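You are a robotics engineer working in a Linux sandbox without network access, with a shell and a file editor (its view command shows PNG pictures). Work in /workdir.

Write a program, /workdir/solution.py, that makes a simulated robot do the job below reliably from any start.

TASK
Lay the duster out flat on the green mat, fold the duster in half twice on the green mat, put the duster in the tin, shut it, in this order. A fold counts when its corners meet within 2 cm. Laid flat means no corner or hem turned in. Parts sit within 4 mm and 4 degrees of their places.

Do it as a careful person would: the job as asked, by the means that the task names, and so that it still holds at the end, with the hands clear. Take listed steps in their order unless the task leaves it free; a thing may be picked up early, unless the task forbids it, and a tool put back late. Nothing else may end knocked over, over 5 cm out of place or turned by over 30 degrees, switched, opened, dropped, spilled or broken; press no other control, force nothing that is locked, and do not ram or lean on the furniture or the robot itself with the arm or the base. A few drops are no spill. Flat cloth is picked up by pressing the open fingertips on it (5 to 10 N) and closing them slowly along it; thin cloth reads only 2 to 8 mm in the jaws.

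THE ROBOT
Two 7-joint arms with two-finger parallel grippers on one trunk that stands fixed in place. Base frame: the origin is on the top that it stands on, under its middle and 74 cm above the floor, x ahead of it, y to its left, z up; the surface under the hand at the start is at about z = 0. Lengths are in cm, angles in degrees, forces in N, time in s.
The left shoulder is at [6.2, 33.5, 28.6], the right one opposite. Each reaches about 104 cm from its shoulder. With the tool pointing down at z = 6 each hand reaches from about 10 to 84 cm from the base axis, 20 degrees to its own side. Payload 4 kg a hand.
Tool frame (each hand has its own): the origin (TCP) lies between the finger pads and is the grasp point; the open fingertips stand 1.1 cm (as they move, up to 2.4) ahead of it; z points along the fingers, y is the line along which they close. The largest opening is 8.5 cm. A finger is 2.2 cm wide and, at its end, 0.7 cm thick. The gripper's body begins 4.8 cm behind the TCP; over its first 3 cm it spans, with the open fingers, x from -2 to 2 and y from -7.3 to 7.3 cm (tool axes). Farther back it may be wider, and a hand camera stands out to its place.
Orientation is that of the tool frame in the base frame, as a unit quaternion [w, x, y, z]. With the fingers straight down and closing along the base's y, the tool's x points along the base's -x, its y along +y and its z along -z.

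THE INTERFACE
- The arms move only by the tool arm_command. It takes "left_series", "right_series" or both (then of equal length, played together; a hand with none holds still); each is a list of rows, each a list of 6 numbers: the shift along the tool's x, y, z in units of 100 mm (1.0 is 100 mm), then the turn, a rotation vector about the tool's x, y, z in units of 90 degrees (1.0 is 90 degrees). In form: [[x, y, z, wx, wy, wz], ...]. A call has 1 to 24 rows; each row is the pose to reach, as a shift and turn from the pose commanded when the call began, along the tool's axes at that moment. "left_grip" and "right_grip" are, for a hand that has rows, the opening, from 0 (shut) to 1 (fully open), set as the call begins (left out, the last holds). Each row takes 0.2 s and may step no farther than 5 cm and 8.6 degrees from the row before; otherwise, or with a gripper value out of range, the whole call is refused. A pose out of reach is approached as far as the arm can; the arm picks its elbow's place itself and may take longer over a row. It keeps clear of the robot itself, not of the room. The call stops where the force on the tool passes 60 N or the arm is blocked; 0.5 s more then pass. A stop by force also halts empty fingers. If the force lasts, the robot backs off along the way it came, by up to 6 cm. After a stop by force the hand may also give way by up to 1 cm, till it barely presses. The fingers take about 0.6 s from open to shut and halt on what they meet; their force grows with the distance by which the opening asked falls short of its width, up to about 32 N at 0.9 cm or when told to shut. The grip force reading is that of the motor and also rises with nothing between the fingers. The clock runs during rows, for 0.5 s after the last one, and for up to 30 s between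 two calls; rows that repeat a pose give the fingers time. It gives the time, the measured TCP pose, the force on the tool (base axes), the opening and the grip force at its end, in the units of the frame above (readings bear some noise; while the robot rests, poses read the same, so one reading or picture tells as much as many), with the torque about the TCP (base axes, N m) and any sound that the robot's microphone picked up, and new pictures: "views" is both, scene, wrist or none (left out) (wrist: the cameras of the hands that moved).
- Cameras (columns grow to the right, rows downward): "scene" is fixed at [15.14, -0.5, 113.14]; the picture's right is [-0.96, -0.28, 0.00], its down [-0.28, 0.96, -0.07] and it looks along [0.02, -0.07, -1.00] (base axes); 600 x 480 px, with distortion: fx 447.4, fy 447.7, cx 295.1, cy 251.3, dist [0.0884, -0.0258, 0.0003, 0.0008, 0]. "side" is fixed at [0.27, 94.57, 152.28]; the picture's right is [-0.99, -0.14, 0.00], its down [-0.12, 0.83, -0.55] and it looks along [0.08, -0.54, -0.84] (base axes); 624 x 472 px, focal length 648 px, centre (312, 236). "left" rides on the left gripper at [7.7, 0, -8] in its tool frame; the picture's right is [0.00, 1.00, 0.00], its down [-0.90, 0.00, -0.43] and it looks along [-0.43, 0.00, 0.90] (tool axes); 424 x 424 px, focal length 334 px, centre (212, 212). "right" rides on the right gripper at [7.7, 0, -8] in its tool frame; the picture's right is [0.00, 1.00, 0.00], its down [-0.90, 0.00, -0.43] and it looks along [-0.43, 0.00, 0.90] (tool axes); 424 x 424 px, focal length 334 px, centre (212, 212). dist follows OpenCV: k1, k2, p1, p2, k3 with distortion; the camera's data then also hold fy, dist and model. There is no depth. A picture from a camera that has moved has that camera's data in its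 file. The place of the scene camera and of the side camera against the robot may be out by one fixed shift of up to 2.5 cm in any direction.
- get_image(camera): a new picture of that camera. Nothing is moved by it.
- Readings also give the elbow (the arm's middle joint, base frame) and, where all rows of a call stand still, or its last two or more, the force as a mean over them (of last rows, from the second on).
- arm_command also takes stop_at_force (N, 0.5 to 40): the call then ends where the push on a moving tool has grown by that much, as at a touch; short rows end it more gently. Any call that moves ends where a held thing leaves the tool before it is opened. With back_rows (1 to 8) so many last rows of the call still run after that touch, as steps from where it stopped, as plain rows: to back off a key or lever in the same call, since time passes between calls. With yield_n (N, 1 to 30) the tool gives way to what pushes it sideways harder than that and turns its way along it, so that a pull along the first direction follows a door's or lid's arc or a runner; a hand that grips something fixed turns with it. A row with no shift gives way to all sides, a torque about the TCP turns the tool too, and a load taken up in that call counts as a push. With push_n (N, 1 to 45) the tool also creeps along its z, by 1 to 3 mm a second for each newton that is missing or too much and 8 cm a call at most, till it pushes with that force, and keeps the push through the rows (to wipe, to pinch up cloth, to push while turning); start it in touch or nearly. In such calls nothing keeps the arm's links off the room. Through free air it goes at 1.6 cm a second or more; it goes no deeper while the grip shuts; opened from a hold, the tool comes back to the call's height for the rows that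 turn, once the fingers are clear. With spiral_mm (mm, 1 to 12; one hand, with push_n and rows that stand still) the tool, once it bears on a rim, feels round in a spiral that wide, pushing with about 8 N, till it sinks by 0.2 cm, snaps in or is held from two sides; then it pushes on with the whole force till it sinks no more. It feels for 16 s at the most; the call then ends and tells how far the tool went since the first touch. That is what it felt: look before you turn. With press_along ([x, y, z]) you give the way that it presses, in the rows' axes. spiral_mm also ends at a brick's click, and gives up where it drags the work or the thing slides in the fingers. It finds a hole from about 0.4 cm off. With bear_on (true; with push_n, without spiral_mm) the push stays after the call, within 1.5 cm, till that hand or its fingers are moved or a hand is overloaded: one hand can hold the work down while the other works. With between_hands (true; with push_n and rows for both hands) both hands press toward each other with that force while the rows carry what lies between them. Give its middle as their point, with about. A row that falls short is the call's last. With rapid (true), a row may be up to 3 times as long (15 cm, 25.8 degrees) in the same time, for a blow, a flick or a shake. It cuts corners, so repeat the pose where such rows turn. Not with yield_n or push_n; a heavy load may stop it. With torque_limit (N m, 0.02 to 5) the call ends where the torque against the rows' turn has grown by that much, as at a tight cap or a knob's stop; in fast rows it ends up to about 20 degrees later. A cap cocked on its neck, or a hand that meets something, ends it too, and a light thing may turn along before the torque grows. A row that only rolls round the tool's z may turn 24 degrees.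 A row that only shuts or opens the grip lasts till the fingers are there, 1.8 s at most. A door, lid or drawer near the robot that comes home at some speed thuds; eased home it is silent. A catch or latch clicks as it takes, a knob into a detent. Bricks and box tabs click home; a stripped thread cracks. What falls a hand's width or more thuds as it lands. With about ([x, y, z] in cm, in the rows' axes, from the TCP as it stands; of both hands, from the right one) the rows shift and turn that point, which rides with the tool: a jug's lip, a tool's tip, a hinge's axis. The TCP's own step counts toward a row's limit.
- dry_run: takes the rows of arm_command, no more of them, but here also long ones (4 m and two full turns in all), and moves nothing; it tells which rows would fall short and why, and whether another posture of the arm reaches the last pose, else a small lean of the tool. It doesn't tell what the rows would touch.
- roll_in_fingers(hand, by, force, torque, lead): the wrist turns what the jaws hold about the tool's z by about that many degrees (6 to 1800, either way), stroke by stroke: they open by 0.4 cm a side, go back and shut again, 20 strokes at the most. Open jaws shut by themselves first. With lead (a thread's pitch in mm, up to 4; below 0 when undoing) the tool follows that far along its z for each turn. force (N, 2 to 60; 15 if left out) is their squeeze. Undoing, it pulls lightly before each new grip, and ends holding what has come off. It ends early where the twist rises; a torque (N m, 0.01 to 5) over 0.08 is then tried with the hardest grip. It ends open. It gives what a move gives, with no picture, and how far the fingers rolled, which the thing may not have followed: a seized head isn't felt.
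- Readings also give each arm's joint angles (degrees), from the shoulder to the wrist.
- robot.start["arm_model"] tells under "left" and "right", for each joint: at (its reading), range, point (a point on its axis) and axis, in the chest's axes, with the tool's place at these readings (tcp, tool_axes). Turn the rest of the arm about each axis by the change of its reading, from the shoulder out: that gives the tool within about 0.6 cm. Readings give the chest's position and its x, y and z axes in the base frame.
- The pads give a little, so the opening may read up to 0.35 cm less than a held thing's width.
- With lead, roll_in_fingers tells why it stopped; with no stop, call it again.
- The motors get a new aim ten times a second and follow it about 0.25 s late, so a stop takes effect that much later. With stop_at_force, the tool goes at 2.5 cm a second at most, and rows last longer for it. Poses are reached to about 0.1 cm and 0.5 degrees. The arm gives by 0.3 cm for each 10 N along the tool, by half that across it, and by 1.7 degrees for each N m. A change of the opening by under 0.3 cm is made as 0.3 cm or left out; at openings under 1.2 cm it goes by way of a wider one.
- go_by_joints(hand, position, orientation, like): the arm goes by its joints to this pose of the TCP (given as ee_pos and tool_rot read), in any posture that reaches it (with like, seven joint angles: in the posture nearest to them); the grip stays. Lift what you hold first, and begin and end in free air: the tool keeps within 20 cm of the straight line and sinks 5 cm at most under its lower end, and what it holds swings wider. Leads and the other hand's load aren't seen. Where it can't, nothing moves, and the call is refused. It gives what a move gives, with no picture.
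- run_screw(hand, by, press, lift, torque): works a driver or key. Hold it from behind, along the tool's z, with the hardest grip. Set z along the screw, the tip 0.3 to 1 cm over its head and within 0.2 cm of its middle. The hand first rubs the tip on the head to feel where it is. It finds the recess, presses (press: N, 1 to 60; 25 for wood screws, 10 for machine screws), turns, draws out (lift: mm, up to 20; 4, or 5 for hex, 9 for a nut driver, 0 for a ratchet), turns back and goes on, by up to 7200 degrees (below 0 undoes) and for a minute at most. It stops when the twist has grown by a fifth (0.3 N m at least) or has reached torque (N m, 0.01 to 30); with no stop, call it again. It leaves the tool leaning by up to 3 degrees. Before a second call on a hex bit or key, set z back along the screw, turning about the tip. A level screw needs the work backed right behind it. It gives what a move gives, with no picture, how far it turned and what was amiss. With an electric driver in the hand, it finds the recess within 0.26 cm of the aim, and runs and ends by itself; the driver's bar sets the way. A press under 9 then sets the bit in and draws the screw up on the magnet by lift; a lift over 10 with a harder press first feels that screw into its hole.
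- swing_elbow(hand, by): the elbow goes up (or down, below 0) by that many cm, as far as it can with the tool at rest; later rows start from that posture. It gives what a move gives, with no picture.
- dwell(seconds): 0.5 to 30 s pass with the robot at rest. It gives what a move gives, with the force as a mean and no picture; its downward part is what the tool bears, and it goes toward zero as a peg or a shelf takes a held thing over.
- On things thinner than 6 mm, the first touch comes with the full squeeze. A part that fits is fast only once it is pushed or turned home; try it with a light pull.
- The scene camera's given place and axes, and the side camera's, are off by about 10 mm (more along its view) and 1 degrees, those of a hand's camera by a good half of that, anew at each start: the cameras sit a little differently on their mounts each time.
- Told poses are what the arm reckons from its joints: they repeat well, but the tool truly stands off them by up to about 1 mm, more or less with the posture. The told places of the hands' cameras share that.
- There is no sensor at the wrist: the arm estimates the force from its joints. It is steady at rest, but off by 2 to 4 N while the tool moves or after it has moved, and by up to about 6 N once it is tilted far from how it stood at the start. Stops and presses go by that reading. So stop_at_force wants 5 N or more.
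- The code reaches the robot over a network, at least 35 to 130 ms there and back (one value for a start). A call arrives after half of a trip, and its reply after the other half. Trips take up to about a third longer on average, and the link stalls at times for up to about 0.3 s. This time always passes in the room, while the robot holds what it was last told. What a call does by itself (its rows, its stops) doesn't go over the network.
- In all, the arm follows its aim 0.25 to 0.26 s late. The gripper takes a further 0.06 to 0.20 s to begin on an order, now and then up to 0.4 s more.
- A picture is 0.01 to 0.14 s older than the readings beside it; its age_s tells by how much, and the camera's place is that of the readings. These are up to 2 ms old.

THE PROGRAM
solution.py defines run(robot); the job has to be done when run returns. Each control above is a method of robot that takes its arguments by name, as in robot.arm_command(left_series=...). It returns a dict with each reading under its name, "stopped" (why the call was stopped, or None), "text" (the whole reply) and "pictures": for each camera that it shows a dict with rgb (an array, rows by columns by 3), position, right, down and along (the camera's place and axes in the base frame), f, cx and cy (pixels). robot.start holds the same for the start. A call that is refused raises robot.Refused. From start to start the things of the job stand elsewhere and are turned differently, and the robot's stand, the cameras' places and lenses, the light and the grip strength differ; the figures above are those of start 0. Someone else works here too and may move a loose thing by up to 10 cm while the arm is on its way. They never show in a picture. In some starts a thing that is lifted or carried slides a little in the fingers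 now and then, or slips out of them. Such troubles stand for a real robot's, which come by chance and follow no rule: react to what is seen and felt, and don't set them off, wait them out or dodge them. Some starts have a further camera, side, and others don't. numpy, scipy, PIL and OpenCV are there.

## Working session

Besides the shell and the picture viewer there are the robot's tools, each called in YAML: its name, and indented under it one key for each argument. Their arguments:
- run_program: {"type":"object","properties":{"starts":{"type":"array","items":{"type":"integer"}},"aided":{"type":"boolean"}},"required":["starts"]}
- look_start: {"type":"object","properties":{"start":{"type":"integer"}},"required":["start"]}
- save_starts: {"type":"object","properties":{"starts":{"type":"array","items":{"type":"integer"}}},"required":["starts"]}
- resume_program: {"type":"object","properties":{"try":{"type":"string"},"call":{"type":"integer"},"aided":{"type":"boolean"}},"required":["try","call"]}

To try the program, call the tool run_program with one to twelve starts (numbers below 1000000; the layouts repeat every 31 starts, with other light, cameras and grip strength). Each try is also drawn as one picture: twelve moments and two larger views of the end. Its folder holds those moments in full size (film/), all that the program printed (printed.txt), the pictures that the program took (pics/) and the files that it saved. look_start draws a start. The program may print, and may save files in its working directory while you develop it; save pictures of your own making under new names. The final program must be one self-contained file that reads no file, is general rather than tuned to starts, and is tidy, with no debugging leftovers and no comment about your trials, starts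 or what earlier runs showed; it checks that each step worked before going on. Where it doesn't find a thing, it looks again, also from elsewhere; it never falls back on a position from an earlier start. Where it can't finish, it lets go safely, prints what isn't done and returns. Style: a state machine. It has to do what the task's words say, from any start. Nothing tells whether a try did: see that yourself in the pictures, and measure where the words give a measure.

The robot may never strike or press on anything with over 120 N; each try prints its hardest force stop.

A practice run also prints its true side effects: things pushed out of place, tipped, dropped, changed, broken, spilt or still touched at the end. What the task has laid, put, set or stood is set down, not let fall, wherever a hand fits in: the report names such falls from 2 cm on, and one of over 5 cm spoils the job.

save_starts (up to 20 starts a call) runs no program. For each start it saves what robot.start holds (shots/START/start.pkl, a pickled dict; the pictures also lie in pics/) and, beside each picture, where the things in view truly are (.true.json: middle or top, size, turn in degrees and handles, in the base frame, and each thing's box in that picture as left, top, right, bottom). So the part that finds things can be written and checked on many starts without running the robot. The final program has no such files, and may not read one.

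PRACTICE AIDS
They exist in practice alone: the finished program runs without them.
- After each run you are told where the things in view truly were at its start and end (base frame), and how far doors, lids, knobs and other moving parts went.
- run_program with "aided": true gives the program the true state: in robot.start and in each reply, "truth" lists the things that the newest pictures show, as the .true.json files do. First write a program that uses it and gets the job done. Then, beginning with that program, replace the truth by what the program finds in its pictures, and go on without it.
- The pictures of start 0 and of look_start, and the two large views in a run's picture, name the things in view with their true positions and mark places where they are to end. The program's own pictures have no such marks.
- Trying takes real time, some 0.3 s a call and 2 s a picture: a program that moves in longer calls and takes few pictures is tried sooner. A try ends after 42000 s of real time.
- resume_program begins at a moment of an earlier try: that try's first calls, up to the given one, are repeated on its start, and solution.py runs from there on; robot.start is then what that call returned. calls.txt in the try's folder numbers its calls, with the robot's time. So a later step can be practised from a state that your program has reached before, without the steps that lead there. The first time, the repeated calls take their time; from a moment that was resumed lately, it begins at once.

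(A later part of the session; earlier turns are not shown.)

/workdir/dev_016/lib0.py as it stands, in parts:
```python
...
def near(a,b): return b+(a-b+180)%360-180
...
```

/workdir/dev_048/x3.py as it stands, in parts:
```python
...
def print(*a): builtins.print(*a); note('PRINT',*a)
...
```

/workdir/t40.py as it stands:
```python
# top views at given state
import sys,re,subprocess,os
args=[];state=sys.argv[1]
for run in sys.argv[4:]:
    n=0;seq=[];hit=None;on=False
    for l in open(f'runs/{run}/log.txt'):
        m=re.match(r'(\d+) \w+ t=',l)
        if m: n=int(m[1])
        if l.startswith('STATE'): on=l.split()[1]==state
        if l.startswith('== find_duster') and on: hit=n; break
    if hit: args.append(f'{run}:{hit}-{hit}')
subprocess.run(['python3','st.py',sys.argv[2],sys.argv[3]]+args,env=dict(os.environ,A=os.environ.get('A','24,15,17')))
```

View /workdir/m.png

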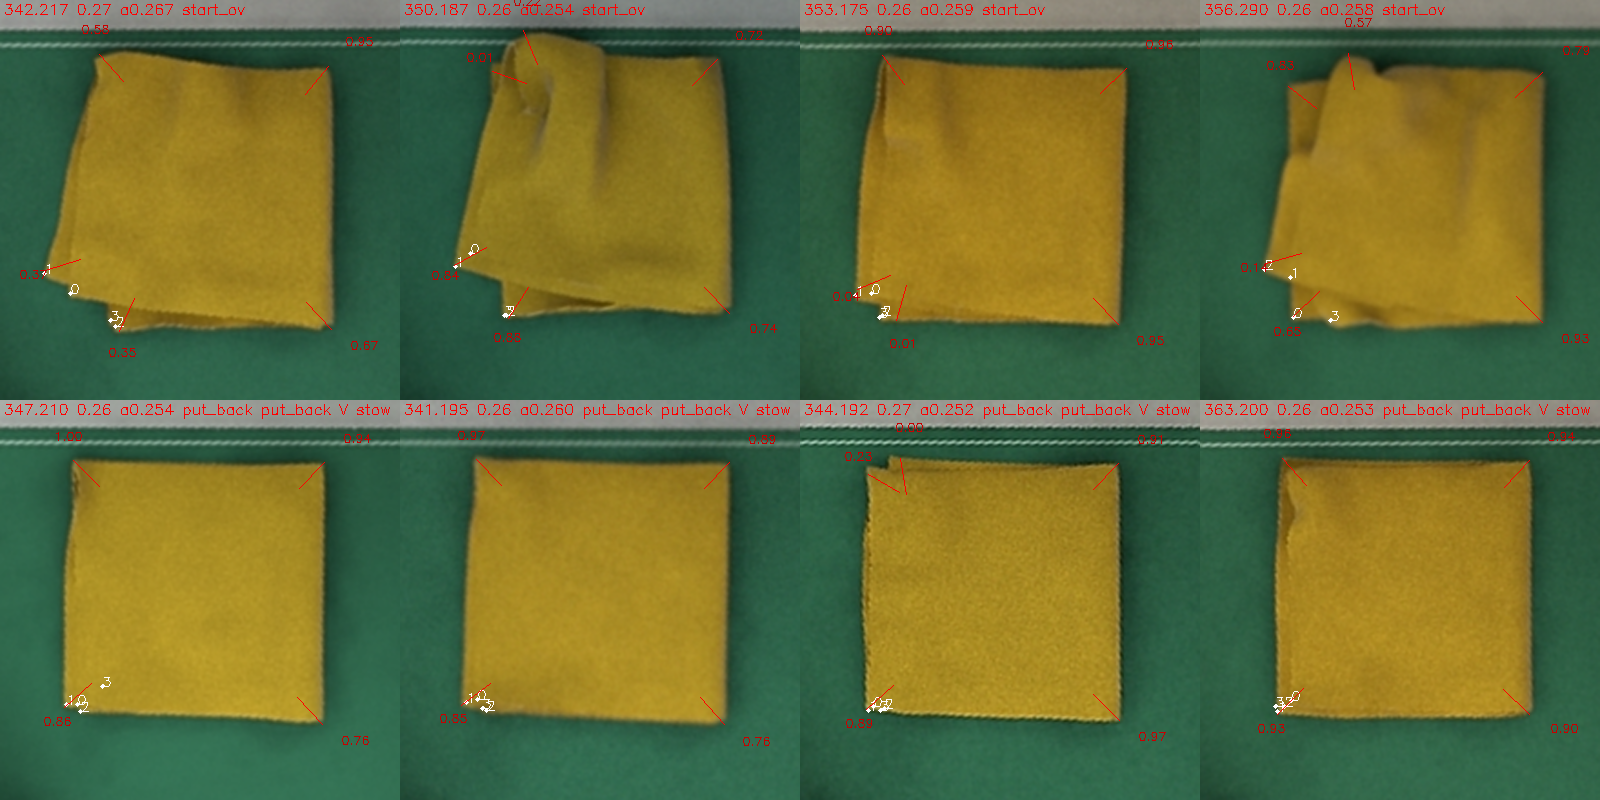

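```bash
cd /workdir; cat > t44.py <<'EOF'
# comb readings and corner places during the scoop
import sys,glob,re,ast,numpy as np
np.set_printoptions(precision=1,suppress=True,floatmode='fixed',sign=' ',linewidth=250)
for r in sys.argv[1:]:
  for d in sorted(glob.glob(f'runs/{r}_start*'),key=lambda s:int(s.split('start')[-1])):
    st=None; out=[]; T0=None; comb=False; Ts=[]; D=None; lw=None; n=0; calls=[]
    for l in open(d+'/log.txt'):
        if l.startswith('STATE'):
            st=l.split()[1]
            if D is not None: break
        m=re.match(r'(\d+) \w+ t=',l)
        if m: n=int(m[1]); comb="'stop_at_force': 8" in l; stop='stopped' in l or 'push' in l.split('}')[-1]; last=l
        if l.startswith('    T'):
            T=np.array(ast.literal_eval(l[6:l.index(' top')]))
            if st=='fold_twice':
                if T0 is None: T0=T; near=np.argsort(T[:,1])[:2]; near=near[np.argsort(T[near,2])]
                Tl=T
                if 'right\': 0.0' in last and not Ts: Ts=[(T-T0)[near]]
            if st=='check_folds' and D is None: D=np.linalg.norm(T[:,None]-T,axis=-1).max()
        if st=='fold_twice' and l.startswith('    l [') and 'push_n' not in last and lw is None and float(l.split(' w ')[1].split()[0])<1: lw=l.split(' w ')[1].split()[0]
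        if st=='fold_twice' and l.startswith('    r [') and comb:
            F=ast.literal_eval(l[l.index('F [')+2:].split(']')[0]+']'); w=l.split(' w ')[1].split()[:2]
            out.append(f'w{float(w[0]):.2f}/{float(w[1]):3.1f} F{F[0]:4.1f}'); calls.append(n)
    if D: print(r,d[14:],'D%.1f'%D,'lw',lw,' '.join(out),*(Ts[0] if Ts else ()),calls[0])
EOF
python3 t44.py 045 048
```

```text
045 157 D1.1 lw 0.7 w0.59/0.0 F 1.9 w0.44/0.3 F 1.0 w0.37/1.0 F 4.3 154
045 158 D0.9 lw 0.37 w0.48/0.1 F 2.8 w0.48/0.0 F 1.1 w0.39/0.4 F 3.1 153
045 160 D1.4 lw 0.27 w0.48/0.0 F 1.4 w0.31/0.7 F 4.2 w0.37/1.8 F 4.8 167
045 161 D0.8 lw 0.29 w0.61/0.1 F 3.0 w0.61/0.1 F 1.7 w0.40/0.4 F 4.8 178
045 162 D4.4 lw 0.21 w0.47/0.2 F 1.5 w0.36/0.1 F 1.5 w0.36/0.2 F 2.5 219
045 163 D1.4 lw 0.84 w0.48/0.0 F 1.2 w0.51/0.0 F 2.2 w0.39/0.2 F 1.2 156
045 165 D1.2 lw 0.28 w0.60/0.1 F 1.2 w0.44/0.4 F 0.1 w0.32/1.7 F 4.7 160
045 167 D1.2 lw 0.28 w0.60/0.0 F-1.2 w0.44/0.3 F 1.4 w0.24/20.8 F 0.1 161
045 169 D2.5 lw 0.32 w0.69/0.0 F 1.6 w0.52/0.1 F 0.3 w0.32/0.9 F 4.1 157
045 173 D1.8 lw 0.96 w0.72/0.1 F-1.1 w0.48/0.0 F-1.3 w0.40/0.8 F-0.9 155
045 181 D0.9 lw 0.27 w0.61/0.0 F-0.2 w0.44/0.3 F-1.5 w0.37/0.8 F 1.8 158
048 341 D1.2 lw 0.24 w0.60/0.1 F 4.3 w0.43/0.1 F 3.9 w0.41/0.1 F 4.2 172
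048 342 D4.9 lw 0.27 w0.61/0.1 F 2.7 w0.31/3.2 F 7.3 w0.31/2.9 F 6.3 195
048 343 D0.8 lw 0.4 w0.67/0.1 F 0.3 w0.35/0.2 F 1.2 w0.40/0.4 F 0.9 155
048 344 D0.9 lw 0.84 w0.48/0.1 F 1.2 w0.41/0.2 F 2.8 w0.41/0.2 F 1.8 170
048 347 D2.2 lw 0.23 w0.68/0.2 F 1.6 w0.47/0.0 F 2.1 w0.36/0.8 F 4.2 188
048 348 D1.2 lw 0.87 w0.49/0.1 F-0.2 w0.61/0.1 F-0.1 w0.42/0.2 F 0.3 155
048 350 D4.0 lw 0.73 w0.49/0.3 F 2.6 w0.49/0.0 F 0.6 w0.40/0.1 F 2.1 165
048 353 D1.9 lw 0.84 w0.61/0.1 F 2.0 w0.47/0.7 F 2.8 w0.40/0.6 F 2.9 153
048 356 D4.6 lw 0.24 w0.63/0.1 F 1.7 w0.33/2.2 F 5.8 w0.33/1.5 F 5.5 268
048 363 D1.5 lw 0.4 w0.56/0.0 F 0.5 w0.53/0.0 F 0.5 w0.36/0.3 F 1.4 178
048 364 D1.0 lw 0.27 w0.59/0.0 F 2.4 w0.39/0.5 F 3.1 w0.35/1.4 F 3.7 196
048 368 D0.9 lw 0.75 w0.68/0.1 F 0.1 w0.48/0.1 F-0.1 w0.40/0.2 F 0.5 158
```

```bash
cd /workdir; cat > t45.py <<'EOF'
import sys,re,subprocess
args=[]
for run in sys.argv[3:]:
    n=0;st=None;first=None;flip=None
    for l in open(f'runs/{run}/log.txt'):
        m=re.match(r'(\d+) \w+ t=',l)
        if l.startswith('STATE'):
            st=l.split()[1]
            if st=='check_folds': break
        if m:
            n=int(m[1])
            if st=='fold_twice' and first is None and "'stop_at_force': 8" in l: first=n
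    args+=[run]+[(f'{first+int(k[:-1])}' if k[0]!='e' else f'{n-int(k[1:-1])}')+k[-1] for k in sys.argv[2].split(',')]
subprocess.run(['python3','c.py',str(len(sys.argv[2].split(','))),sys.argv[1]]+args)
EOF
python3 t45.py 260 -5r,-1r,8r,13r,13s,e2r,e2s 048_start342 048_start356 048_start350 048_start353 048_start343 048_start368
```

```text
(no output)
```

View /workdir/m.png

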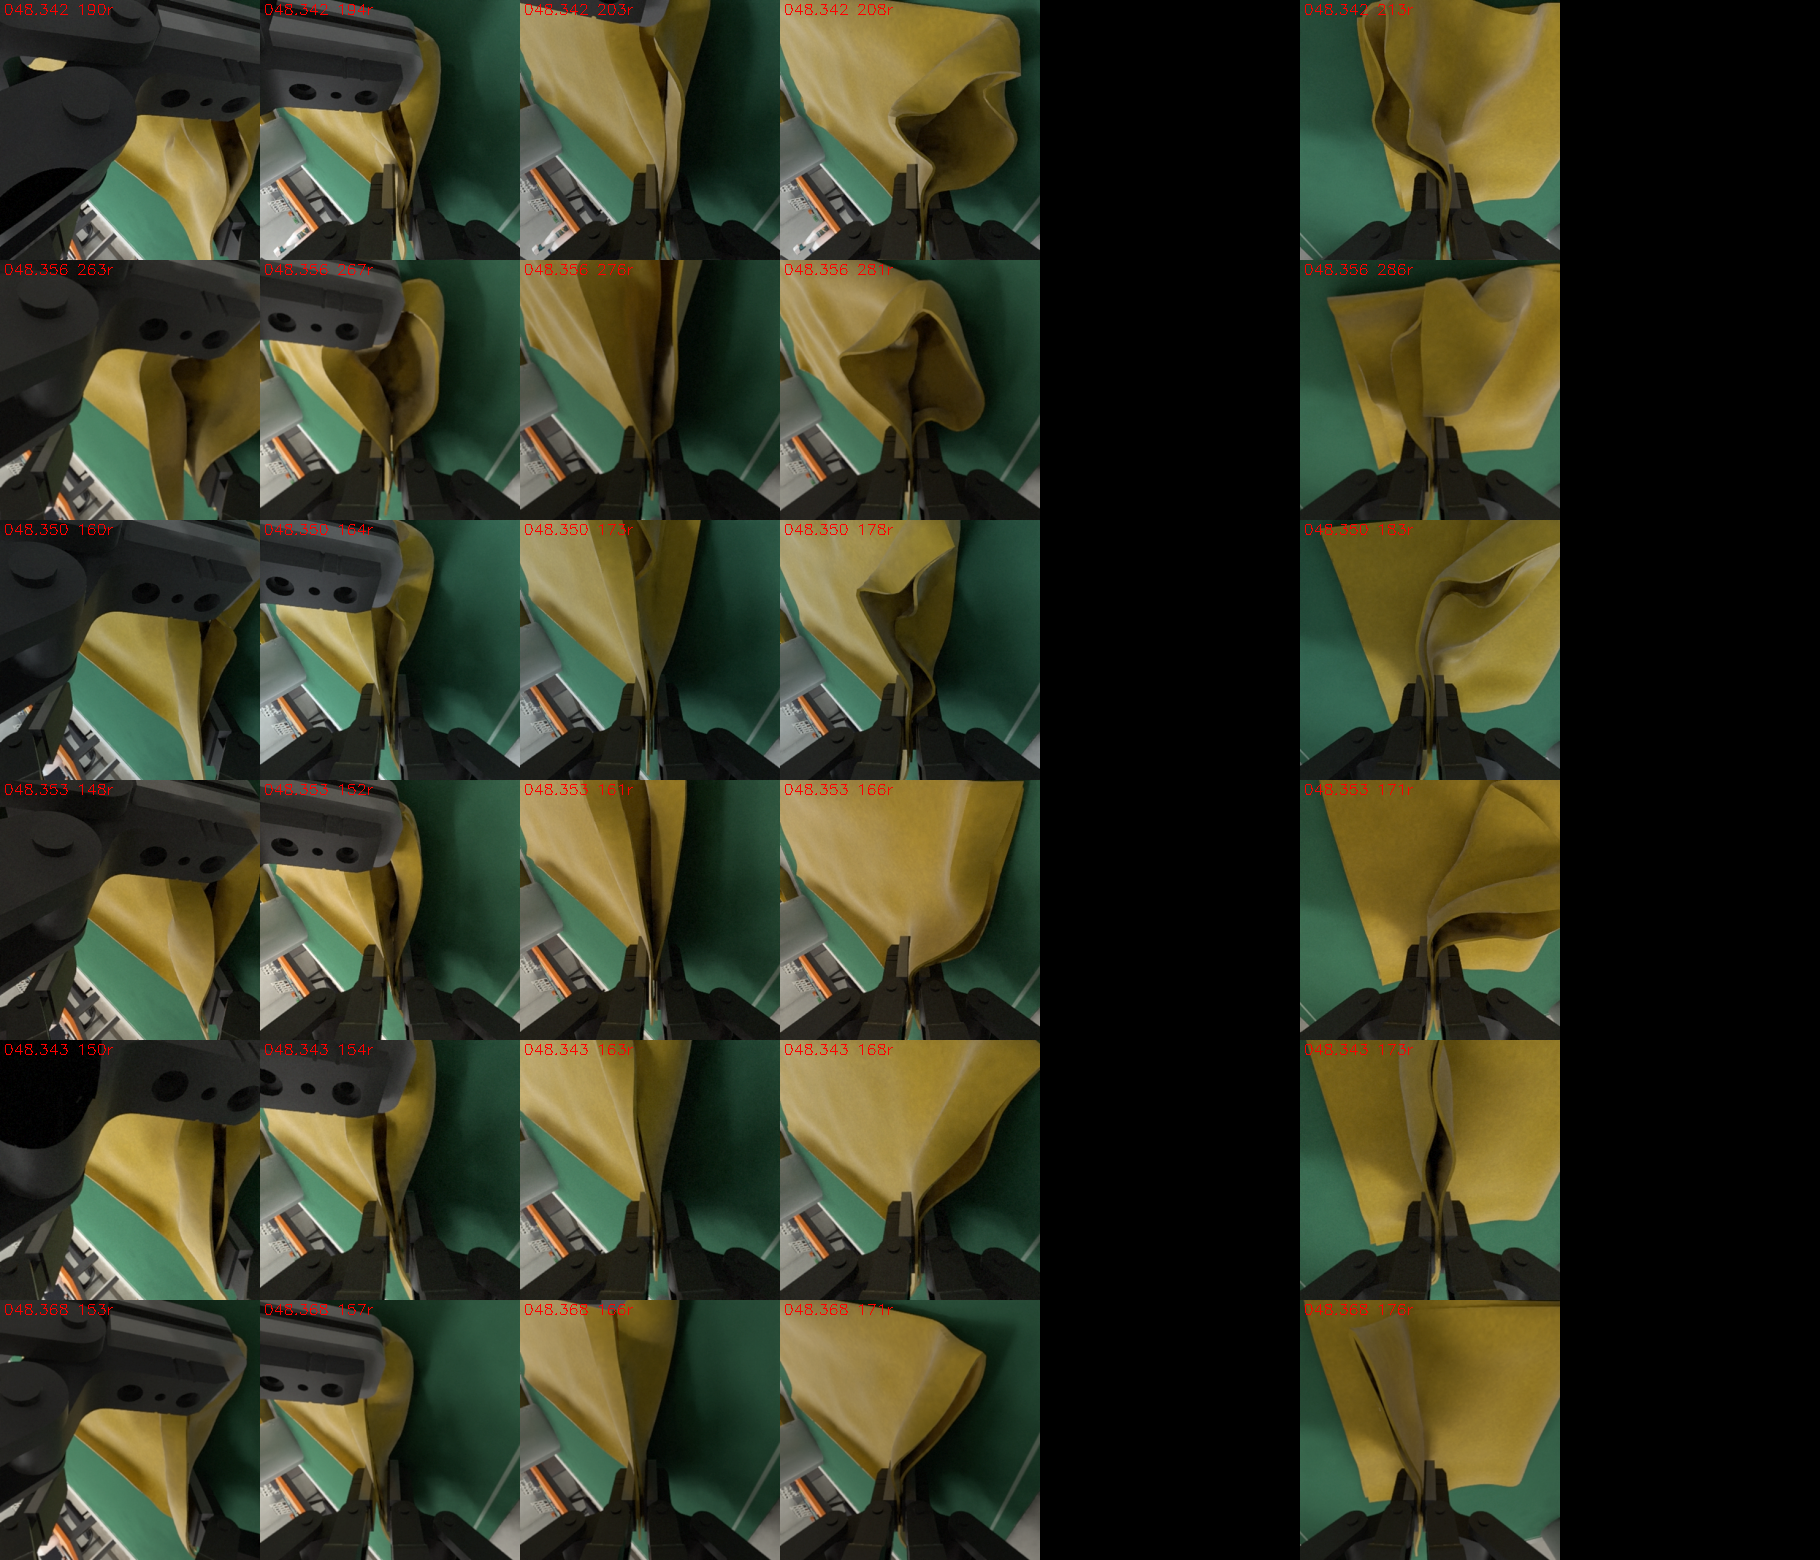

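```bash
cd /workdir; python3 t19.py 047 | cut -c1-110; python3 t19.py 046 | cut -c1-110; python3 t44.py 047 046
```

```text
314 9.0/4.8 S0   f1 [ 0.2  0.0][ 0.2  0.0] | fol 1.2 [-0.4 -0.9][ 0.0  0.2][ 0.1 -0.1] z0.4 | tin 2.0 [-0.2 -1
319 9.0/4.8      f1 [ 0.2 -0.2][ 0.1  0.2] | fol 1.3 [-0.8 -0.7][-1.1  0.2][-0.2  0.0] z0.7
321 9.0/4.8      f1 [ 0.1  0.2][ 0.1 -0.3] | fol 2.4 [-1.9 -1.4][-1.0  0.3][-0.8 -0.6] z0.3
323 9.0/4.8      f1 [ 0.1 -0.1][ 0.0 -0.2] | fol 2.2 [-1.8 -1.2][-1.0 -0.5][ 0.0 -0.2] z0.3
326 9.0/4.8      f1 [ 0.3  0.0][ 0.3 -0.1] | fol 2.8 [-1.0 -0.8][ 1.6  0.1][ 0.1 -0.1] z0.7
333              
334 9.0/4.8      f1 [-0.1 -0.5][-0.1 -0.7] | fol 1.5 [-1.0 -0.4][-0.7  0.9][-0.1 -0.5] z0.2
335 9.0/4.8      f1 [-0.1  0.2][ 0.1 -0.1] | fol 2.3 [-1.8 -1.3][-1.5 -0.7][ 0.1 -0.1] z0.5
337 9.0/4.8      f1 [-0.5 -2.7][-0.1 -0.4] | fol 5.1 [ 1.6 -4.6][-0.9 -1.8][-0.1 -0.4] z1.4
338 9.0/4.8      f1 [ 0.2 -0.6][ 0.1 -0.2] | fol 2.0 [-1.0 -1.1][ 0.4 -0.1][ 0.0 -0.1] z1.4
339 9.0/4.8 S0   f1 [ 0.3 -0.3][-0.1 -0.3] | fol 1.3 [ 0.0 -0.6][ 0.1  0.5][ 0.0 -0.4] z1.2 | tin 4.8 [-2.2 -3
340 9.0/4.8      f1 [ 0.0  0.0][ 0.0 -0.2] | fol 1.1 [-0.8  0.0][-0.8  0.0][ 0.0 -0.2] z0.7
186              
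187 9.0/4.8      
192 9.0/4.8 S0   f1 [ 0.1 -0.3][ 0.4  1.7] | fol 2.0 [-0.2  0.4][ 0.2  1.9][ 0.0  0.7] z1.6
201              
208              
217              
218 9.0/4.8      f1 [-0.1  0.3][ 0.1  0.3]
223 9.0/4.8      
239 9.0/4.8      
248              
249 9.0/4.8      f1 [ 0.7  1.1][ 0.7  0.0]
254 9.0/4.8 S0   f1 [ 0.0  0.0][-0.2 -0.2] | fol 1.8 [-1.1 -1.2][-0.1  0.3][-0.3 -0.4] z0.2
047 314 D1.2 lw 0.24 w0.39/0.0 F 3.1 188
047 319 D1.3 lw 0.29 w0.32/2.5 F 5.1 165
047 321 D2.4 lw 0.88 w0.32/2.3 F 8.9 165
047 323 D2.2 lw 0.37 w0.33/2.0 F 5.3 165
047 326 D2.8 lw 0.32 w0.32/1.2 F 3.0 189
047 334 D1.5 lw 0.45 w0.32/1.2 F 3.2 155
047 335 D2.3 lw 0.44 w0.29/3.0 F 7.1 197
047 337 D5.1 lw 0.19 w0.35/2.2 F 4.4 207
047 338 D2.0 lw 0.28 w0.32/3.9 F 6.4 173
047 339 D1.3 lw 0.28 w0.44/0.1 F 0.4 156
047 340 D2.0 lw 0.79 w0.31/1.7 F 3.0 158
046 192 D2.0 lw 0.37 w0.33/1.1 F 1.6 170
046 254 D1.8 lw 0.47 w0.31/1.5 F 4.3 191
```

```bash
cd /workdir; python3 t45.py 250 -5r,-1r,0r,1r,e2r 047_start319 047_start321 047_start323 047_start326 047_start335 047_start339 047_start314; python3 - <<'EOF'
import cv2; cv2.imwrite('/workdir/m1.png',cv2.imread('/workdir/m.png'))
EOF
A=24,22,11 python3 t40.py check_folds 300 6 047_start319 047_start321 047_start323 047_start326 047_start335 047_start339 047_start314 047_start334 047_start338 047_start340 047_start337
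```

```text
(no output)
```

View /workdir/m1.png

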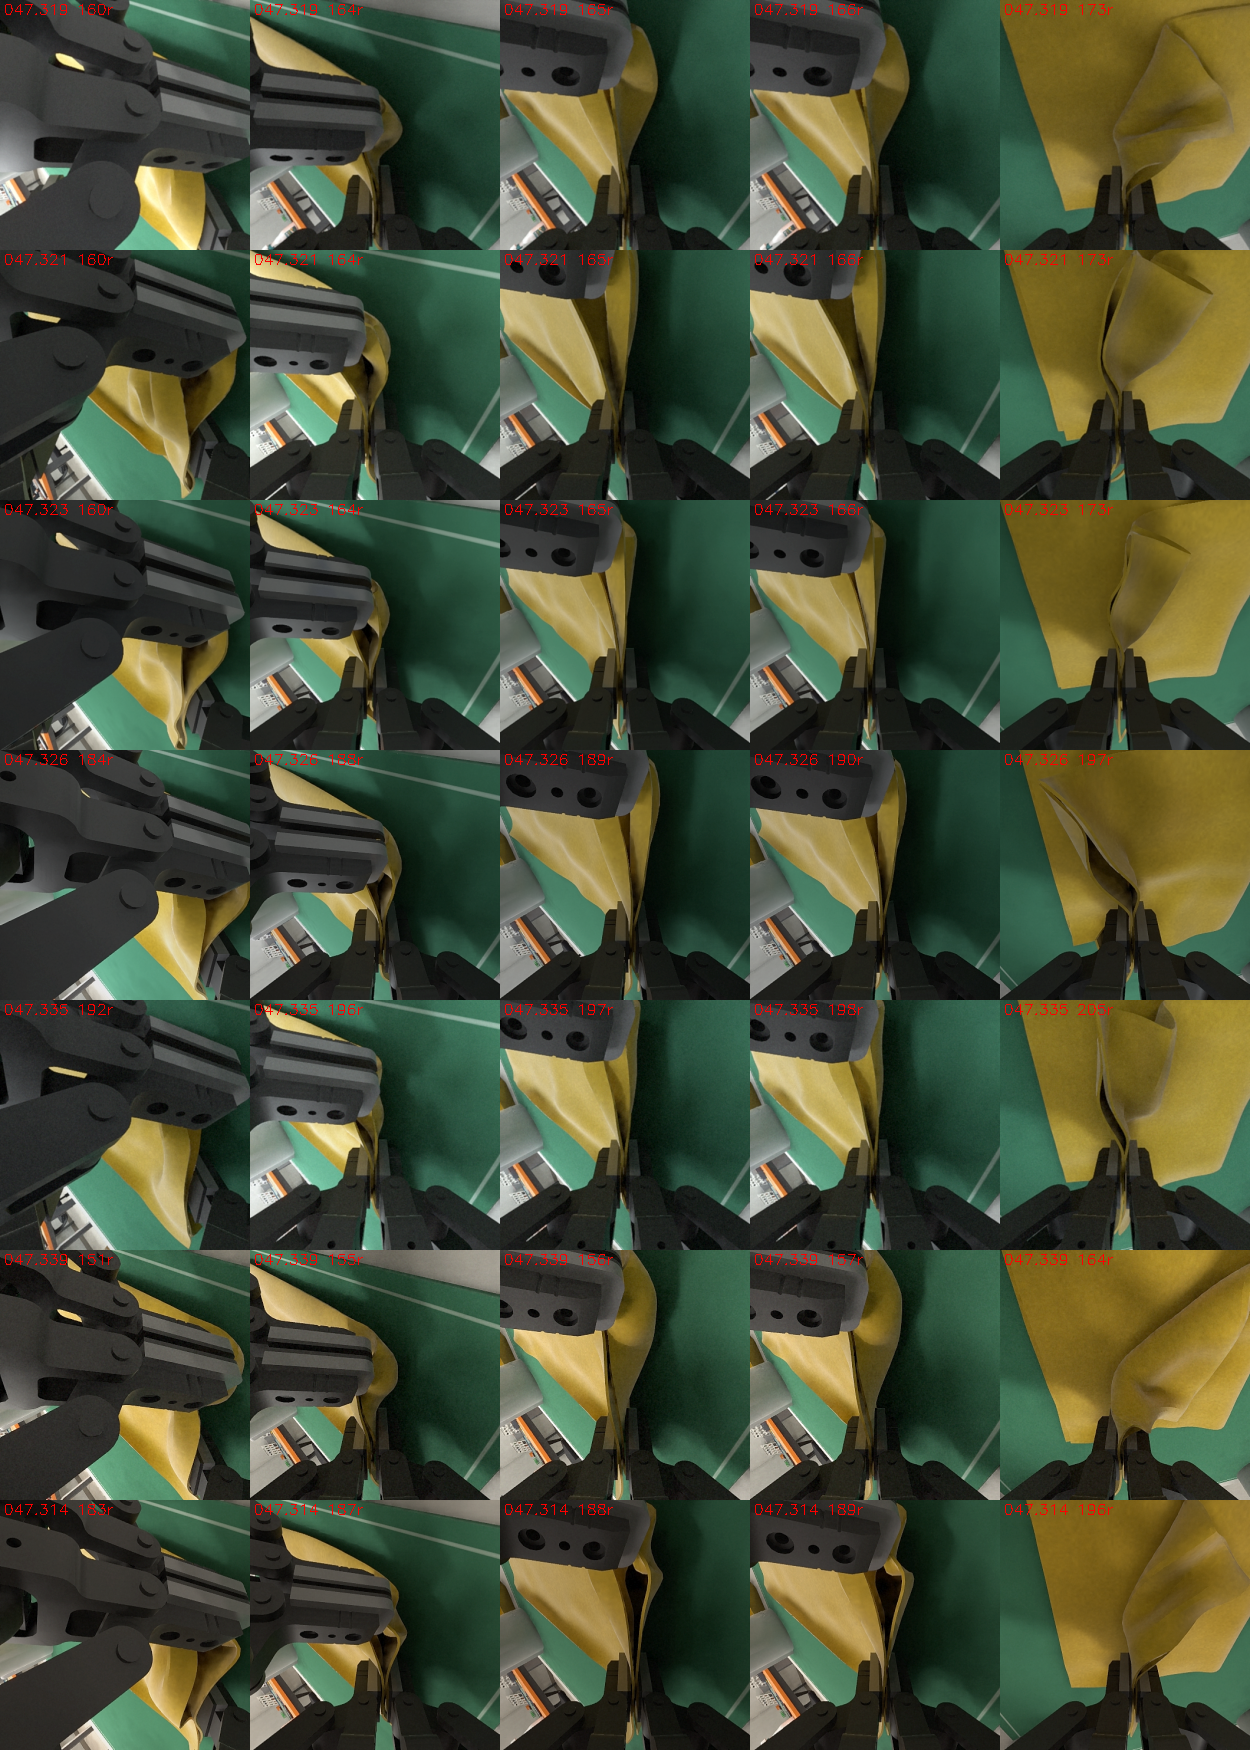

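View /workdir/m.png

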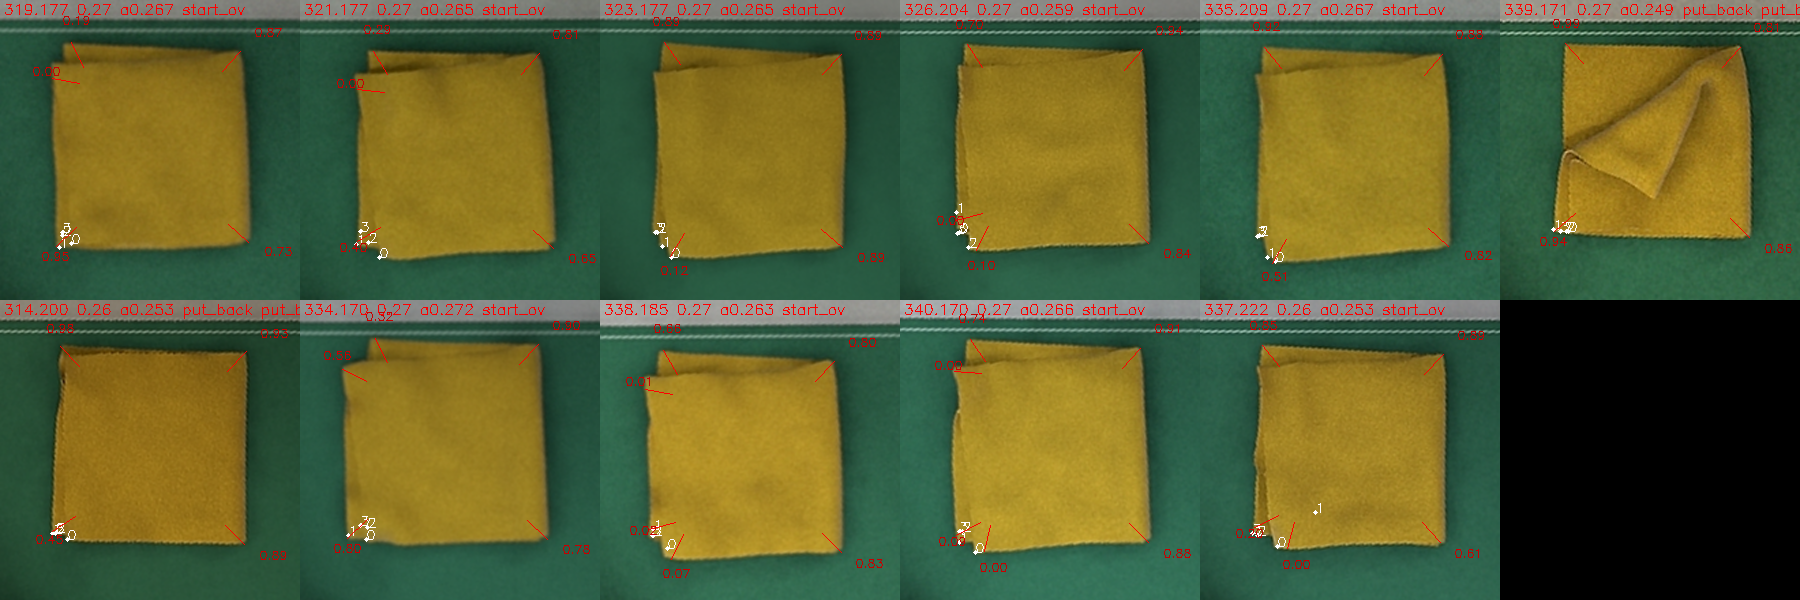

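```bash
cd /workdir; cat > t46.py <<'EOF'
import sys,glob,re,ast,numpy as np
np.set_printoptions(precision=1,suppress=True,floatmode='fixed',sign=' ',linewidth=250)
for run in sys.argv[1:]:
    st=None; T0=None; print(run); last=None; p=w=None
    for l in open(f'runs/{run}/log.txt'):
        if l.startswith('STATE'):
            st=l.split()[1]
            if st=='check_folds': break
        m=re.match(r'(\d+) \w+ t=',l)
        if m: n=int(m[1])
        if l.startswith('    r ['): p=np.array(ast.literal_eval(l[6:l.index(']')+1])); w=l.split(' w ')[1].split()[0]
        if l.startswith('    T') and st=='fold_twice':
            T=np.array(ast.literal_eval(l[6:l.index(' top')]))
            if T0 is None: T0=T; near=np.argsort(T[:,1])[:2]; near=near[np.argsort(T[near,2])]
            if last is None or abs(T-last).max()>.1: print(' ',n,p,w,*(T-T0)[near]); last=T
EOF
python3 t46.py 048_start342 048_start356 048_start353 048_start343 048_start364 047_start335
```

```text
048_start342
  173 [ 25.1   9.9  37.9] 8.47 [ 0.0  0.0  0.0] [ 0.0  0.0  0.0]
  185 [25.6 -9.6 11.6] 7.0 [ 0.9 -0.2  0.0] [ 1.9 -0.4  0.3]
  186 [25.6 -9.6 11.6] 7.0 [ 1.0 -0.2  0.0] [ 2.0 -0.4  0.2]
  187 [25.6 -9.6 11.6] 7.0 [ 1.0 -0.2  0.2] [ 3.3  0.0  1.0]
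  190 [ 22.7   5.8   4.9] 7.0 [ 0.3  0.5  2.5] [ 2.1  0.6  3.0]
  191 [ 22.9   4.6   4.3] 4.49 [ 0.5  0.4  2.3] [ 2.1  0.5  3.0]
  192 [ 22.9   3.8   3.8] 2.48 [ 0.4  0.5  2.4] [ 2.1  0.5  3.0]
  193 [ 22.9   3.3   3.2] 1.19 [ 0.5  0.4  2.3] [ 2.1  0.5  2.9]
  194 [ 22.9   3.2   3.1] 0.61 [ 0.5  0.5  2.5] [ 2.1  0.8  3.1]
  195 [ 19.9   3.1   3.2] 0.61 [ 0.3  1.1  3.2] [ 2.0  0.8  3.3]
  196 [ 19.9   3.1   3.2] 1.33 [ 0.4  0.8  3.0] [ 2.2  0.7  3.2]
  197 [ 23.0   3.4   3.3] 1.33 [ 2.9  0.4  3.9] [ 4.9  1.1  3.8]
  198 [ 22.9   3.1   3.1] 0.31 [ 2.8  0.4  3.9] [ 4.5  0.6  3.3]
  199 [ 20.2   3.0   3.0] 0.31 [ 0.2  0.2  3.4] [ 1.8  0.5  3.2]
  200 [ 20.3   3.0   3.0] 1.33 [ 0.7  0.1  3.2] [ 2.4  0.1  3.2]
  201 [ 22.5   3.4   3.3] 1.33 [ 2.6  0.3  4.4] [ 4.4  0.8  4.2]
  202 [ 22.9   3.0   3.0] 0.27 [ 3.0 -0.3  3.8] [ 4.6  0.2  3.7]
  203 [ 20.2   3.0   3.0] 0.31 [ 0.3 -0.2  3.7] [ 1.8  0.2  3.6]
  204 [ 20.3   3.0   3.0] 1.29 [ 0.7 -0.2  3.5] [ 2.5 -0.2  3.4]
  205 [ 22.6   3.4   3.3] 1.33 [ 2.8  0.1  4.9] [ 4.3  0.3  4.5]
  206 [ 22.6   3.4   3.3] 1.33 [ 2.8  0.0  4.8] [ 4.4  0.5  4.6]
  208 [ 23.0   3.0   3.0] 0.24 [ 3.2 -0.6  4.2] [ 4.5 -0.1  4.1]
  213 [ 22.6  24.8   4.2] 0.24 [  2.7  23.7   6.6] [  4.1  24.5   5.8]
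  214 [ 22.6  24.8   4.2] 3.43 [  1.7  26.0   4.3] [  2.9  26.1   4.5]
048_start356
  246 [ 25.1   9.9  37.8] 8.52 [ 0.0  0.0  0.0] [ 0.0  0.0  0.0]
  258 [25.6 -9.7 11.6] 6.99 [ 1.5 -0.1  0.0] [ 2.3 -0.4  0.1]
  259 [25.6 -9.7 11.6] 6.99 [ 1.6 -0.1 -0.1] [ 2.5 -0.4  0.1]
  260 [25.6 -9.7 11.6] 6.99 [ 1.3 -0.1  0.0] [ 2.1  2.3  6.1]
  261 [ 25.4   0.0   4.8] 6.99 [ 1.3 -0.1  0.0] [ 2.2  2.2  6.0]
  262 [ 25.4   5.0   4.9] 6.99 [ 1.3 -0.1  0.0] [ 2.5  9.5  5.8]
  263 [ 23.1   5.8   4.8] 6.99 [ 0.7  0.2  1.2] [ 3.0  1.3  4.5]
  264 [ 23.1   4.4   4.3] 4.53 [ 0.6  0.2  1.3] [ 3.0  1.4  4.5]
  265 [ 23.2   3.7   3.8] 2.52 [ 0.7  0.3  1.4] [ 3.0  1.2  4.2]
  266 [ 23.2   3.1   3.3] 1.11 [ 0.6  0.3  1.4] [ 3.4  0.7  3.7]
  267 [ 23.2   3.0   3.1] 0.63 [ 0.6  0.4  1.6] [ 3.6  0.7  3.8]
  268 [ 20.2   3.0   3.1] 0.63 [-0.1  1.6  2.9] [ 3.1  0.8  3.6]
  269 [ 20.2   3.0   3.1] 1.32 [ 0.1  1.3  2.7] [ 3.0  0.9  3.8]
  270 [ 23.2   3.3   3.3] 1.32 [ 2.7  0.9  3.2] [ 3.8  0.5  3.8]
  271 [ 23.2   2.9   3.1] 0.33 [ 2.6  0.9  3.4] [ 3.7  0.3  3.8]
  272 [ 20.4   2.9   3.0] 0.33 [-0.2  1.0  3.2] [ 2.1  0.7  3.3]
  273 [ 20.2   2.9   3.0] 1.32 [ 0.3  0.7  3.1] [ 2.7  0.7  3.5]
  274 [ 23.1   3.2   3.3] 1.32 [ 3.0  0.6  3.4] [ 3.4  0.4  3.7]
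  275 [ 23.3   2.9   3.0] 0.33 [ 3.1  0.7  3.3] [ 3.4  0.4  3.7]
  276 [ 20.3   2.8   3.0] 0.33 [ 0.1  0.8  3.3] [ 2.2  0.5  3.4]
  277 [ 20.2   2.8   3.0] 1.32 [ 0.4  0.5  3.1] [ 3.0  0.3  3.6]
  278 [ 23.2   3.3   3.4] 1.32 [ 3.2  0.6  3.4] [ 3.4  0.2  3.9]
  279 [ 23.2   3.3   3.4] 1.32 [ 3.3  0.6  3.6] [ 3.6  0.2  4.1]
  281 [ 23.2   2.8   3.0] 0.24 [ 3.3  0.6  3.6] [ 3.6  0.1  4.0]
  286 [ 23.0  24.5   4.0] 0.24 [  3.1  23.8   5.2] [  3.3  24.5   5.5]
  287 [ 23.0  24.5   4.1] 3.45 [  2.8  25.0   4.4] [  3.2  25.9   4.7]
048_start353
  131 [ 25.1  10.1  37.9] 8.47 [ 0.0  0.0  0.0] [ 0.0  0.0  0.0]
  143 [25.3 -9.2 11.5] 6.99 [ 0.5 -0.2  0.0] [ 0.8 -0.5 -0.1]
  144 [25.3 -9.2 11.5] 6.99 [ 0.6 -0.3  0.0] [ 0.9 -0.5 -0.1]
  145 [25.3 -9.2 11.5] 6.99 [ 0.6 -0.3  0.6] [ 3.0 -0.2  0.4]
  148 [ 22.8   6.2   4.9] 6.99 [ 0.3  0.4  1.7] [ 1.0  0.3  1.8]
  149 [ 22.8   5.0   4.3] 4.48 [ 0.2  0.5  1.5] [ 0.8  0.3  1.7]
  150 [ 22.9   4.2   3.8] 2.49 [ 0.2  0.6  1.6] [ 0.8  0.4  1.8]
  151 [ 22.9   3.7   3.2] 1.2 [ 0.3  0.4  1.4] [ 0.8  0.2  1.6]
  152 [ 22.8   3.5   3.1] 0.61 [ 0.2  0.4  1.6] [ 0.8  0.2  2.1]
  153 [ 20.0   3.5   3.1] 0.61 [ 0.0  1.5  3.0] [ 0.7  0.9  3.0]
  154 [ 20.0   3.5   3.1] 1.27 [ 0.1  1.2  2.7] [ 0.8  0.6  2.7]
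  155 [ 22.9   3.6   3.3] 1.27 [ 2.7  0.3  3.2] [ 1.6  0.2  3.1]
  156 [ 22.9   3.5   3.1] 0.47 [ 2.7  0.4  3.3] [ 1.5  0.2  3.1]
  157 [ 19.9   3.4   3.0] 0.47 [ 0.0  1.3  2.8] [ 0.4  0.9  2.8]
  158 [ 19.9   3.4   3.0] 1.27 [ 0.1  1.0  2.6] [ 0.6  0.7  2.6]
  159 [ 22.9   3.7   3.5] 1.27 [ 2.7  0.3  3.2] [ 1.5  0.2  2.9]
  160 [ 22.9   3.4   2.9] 0.4 [ 2.9  0.2  2.9] [ 1.5  0.2  2.9]
  161 [ 20.0   3.4   3.0] 0.4 [-0.1  0.7  3.2] [ 0.5  0.7  3.0]
  162 [ 20.0   3.4   3.0] 1.27 [ 0.1  0.8  2.9] [ 0.8  0.7  2.7]
  163 [ 22.8   3.7   3.3] 1.27 [ 2.7  0.2  3.3] [ 2.0  0.2  3.0]
  164 [ 22.8   3.7   3.3] 1.27 [ 2.8  0.2  3.2] [ 2.1  0.1  2.8]
  166 [ 22.9   3.4   3.0] 0.25 [ 2.8  0.2  3.3] [ 2.1  0.6  3.5]
  171 [ 22.6  25.1   4.2] 0.25 [  2.6  23.7   5.4] [  2.0  24.6   4.8]
  172 [ 22.7  25.1   4.2] 3.44 [  1.9  25.6   3.8] [  1.5  26.6   3.2]
048_start343
  133 [ 25.0   9.8  37.9] 8.51 [ 0.0  0.0  0.0] [ 0.0  0.0  0.0]
  145 [25.6 -9.7 11.6] 7.04 [ 1.1 -0.6  0.0] [ 1.3 -0.4 -0.2]
  146 [25.6 -9.7 11.6] 7.04 [ 1.2 -0.6  0.1] [ 1.4 -0.5 -0.3]
  147 [25.6 -9.7 11.6] 7.04 [ 2.8 -0.2  0.9] [ 0.9  0.6  1.1]
  148 [ 25.3   0.2   4.8] 7.04 [ 2.8 -0.2  0.9] [ 0.9  0.7  1.2]
  150 [ 22.9   5.9   4.9] 7.04 [ 1.0  0.0  2.0] [ 0.4  0.8  1.5]
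  151 [ 23.0   4.7   4.2] 4.51 [ 1.1  0.0  2.0] [ 0.4  0.9  1.5]
  152 [ 23.0   3.8   3.8] 2.53 [ 1.0  0.1  2.3] [ 0.4  0.9  1.8]
  153 [ 23.1   3.3   3.3] 1.25 [ 1.0  0.1  2.2] [ 0.5  0.8  1.7]
  154 [ 23.0   3.2   3.1] 0.67 [ 0.8  0.3  2.5] [ 0.4  1.2  1.8]
  155 [ 20.0   3.1   3.1] 0.67 [ 0.6  0.9  3.2] [ 0.1  1.5  2.5]
  156 [ 20.1   3.1   3.1] 1.28 [ 0.8  0.7  3.0] [ 0.3  1.3  2.4]
  157 [ 23.0   3.4   3.3] 1.28 [ 0.8  0.3  2.5] [ 0.5  0.9  2.0]
  158 [ 23.1   3.1   3.1] 0.35 [ 0.7  0.9  3.2] [ 0.6  1.4  2.5]
  159 [ 20.1   3.0   3.1] 0.35 [ 0.2  0.9  3.0] [-0.1  1.1  2.2]
  160 [ 20.0   3.0   3.0] 1.28 [ 0.7  0.7  2.8] [ 0.3  1.3  2.4]
  161 [ 23.1   3.4   3.2] 1.28 [ 0.9  0.3  2.4] [ 0.6  0.6  2.0]
  162 [ 23.0   3.0   3.0] 0.35 [ 0.7  0.7  2.9] [ 0.5  1.1  2.4]
  163 [ 20.0   3.0   3.1] 0.4 [ 0.3  0.9  2.9] [ 0.0  1.0  2.3]
  164 [ 20.0   3.0   3.0] 1.28 [ 0.8  0.7  2.9] [ 0.3  1.3  2.4]
  165 [ 23.1   3.4   3.3] 1.28 [ 0.9  0.3  2.4] [ 0.5  0.7  2.0]
  166 [ 23.1   3.4   3.3] 1.28 [ 0.6  0.3  2.3] [ 0.5  0.6  1.9]
  168 [ 23.0   3.0   3.0] 0.24 [ 0.5  1.3  3.2] [ 0.4  1.1  2.4]
  173 [ 22.8  24.6   4.3] 0.24 [  0.6  25.2   3.9] [  0.4  24.0   3.5]
  174 [ 22.8  24.6   4.3] 3.44 [  0.5  26.4   2.9] [  0.5  25.6   2.7]
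048_start364
  174 [ 25.2   9.9  37.9] 8.5 [ 0.0  0.0  0.0] [ 0.0  0.0  0.0]
  186 [25.1 -9.4 11.5] 6.98 [ 1.2 -0.4  0.3] [ 1.3 -0.8  0.1]
  187 [25.1 -9.4 11.5] 6.98 [ 1.2 -0.4  0.2] [ 1.2 -0.8  0.0]
  188 [25.1 -9.4 11.5] 6.98 [ 1.7 -0.3  1.0] [ 2.4 -0.4  1.3]
  189 [ 25.2   0.3   4.8] 6.98 [ 1.7 -0.3  1.1] [ 2.4 -0.4  1.4]
  191 [ 22.8   6.0   4.9] 6.98 [ 1.3 -0.1  1.4] [ 1.3 -0.3  1.6]
  192 [ 23.0   4.8   4.2] 4.52 [ 1.3 -0.2  1.3] [ 1.3 -0.4  1.5]
  193 [ 23.0   4.0   3.8] 2.54 [ 1.3 -0.2  1.4] [ 1.3 -0.3  1.6]
  194 [ 23.0   3.5   3.3] 1.21 [ 1.3 -0.2  1.2] [ 1.3 -0.3  1.5]
  195 [ 23.0   3.3   3.2] 0.59 [ 1.3 -0.1  1.5] [ 1.2 -0.2  1.9]
  196 [ 20.1   3.2   3.0] 0.59 [ 0.5  1.1  3.2] [ 0.5  0.7  3.2]
  197 [ 20.1   3.2   3.0] 1.29 [ 0.6  0.9  3.0] [ 0.7  0.5  3.0]
  198 [ 23.1   3.5   3.3] 1.29 [ 1.3  0.1  2.2] [ 1.0 -0.2  2.0]
  199 [ 22.9   3.2   3.1] 0.39 [ 1.2  0.2  2.3] [ 0.8  0.0  2.3]
  200 [ 20.1   3.2   3.0] 0.39 [ 0.4  1.2  3.2] [ 0.2  0.7  2.9]
  201 [ 20.1   3.2   3.0] 1.33 [ 0.6  0.8  2.9] [ 0.6  0.4  2.7]
  202 [ 23.0   3.6   3.4] 1.33 [ 1.2  0.1  2.1] [ 1.0 -0.2  1.9]
  203 [ 23.0   3.2   3.0] 0.23 [ 1.2  0.2  2.2] [ 0.7  0.2  2.6]
  204 [ 20.0   3.2   3.1] 0.35 [ 0.4  1.1  3.2] [ 0.1  0.6  3.0]
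  205 [ 20.0   3.2   3.1] 1.36 [ 0.6  0.7  2.9] [ 0.5  0.3  2.8]
  206 [ 23.1   3.5   3.3] 1.36 [ 1.2  0.1  2.3] [ 0.8 -0.3  2.0]
  207 [ 23.1   3.5   3.3] 1.36 [ 1.2  0.0  1.9] [ 0.7 -0.4  1.6]
  209 [ 23.0   3.2   3.0] 0.23 [ 1.1  0.2  2.1] [ 0.6 -0.2  2.0]
  214 [ 23.0  24.7   4.3] 0.23 [  0.9  23.3   5.0] [  0.3  24.5   4.2]
  215 [ 23.0  24.6   4.2] 3.43 [  0.8  26.0   3.7] [  0.3  26.2   3.1]
047_start335
  174 [ 25.1   9.9  37.9] 8.47 [ 0.0  0.0  0.0] [ 0.0  0.0  0.0]
  187 [25.1 -9.3 11.4] 6.99 [ 0.8 -0.2  0.0] [ 0.9 -0.2  0.1]
  188 [25.1 -9.3 11.4] 6.99 [ 0.8 -0.2  0.0] [ 1.1 -0.2  0.1]
  189 [25.1 -9.3 11.4] 6.99 [ 2.3  0.3  0.0] [ 1.5  0.1  2.1]
  191 [ 25.1   5.5   4.8] 6.99 [ 2.3  0.3  0.0] [ 1.5  0.1  2.0]
  192 [ 24.4   6.1   4.8] 6.99 [ 1.8  0.2  0.1] [ 1.3 -0.2  1.2]
  195 [ 25.1   3.5   3.3] 1.2 [ 0.8 -0.2  1.0] [ 1.4 -0.4  1.0]
  196 [ 25.1   3.4   3.0] 0.29 [ 0.8  0.0  1.2] [ 1.4 -0.3  1.2]
  197 [ 22.2   3.4   3.1] 0.29 [-0.4  0.6  2.0] [ 0.2  0.2  2.0]
  198 [ 22.2   3.3   3.0] 0.29 [-0.4  0.6  2.1] [ 0.2  0.1  2.1]
  199 [ 22.2   3.3   3.0] 0.29 [-0.8  0.8  2.3] [-0.2  0.2  2.3]
  205 [ 22.1  24.8   4.2] 0.29 [-0.8 24.1  4.9] [-0.1 24.4  4.5]
  206 [ 22.1  24.8   4.2] 3.4 [-0.8 25.6  4.1] [-0.5 25.9  3.2]
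```

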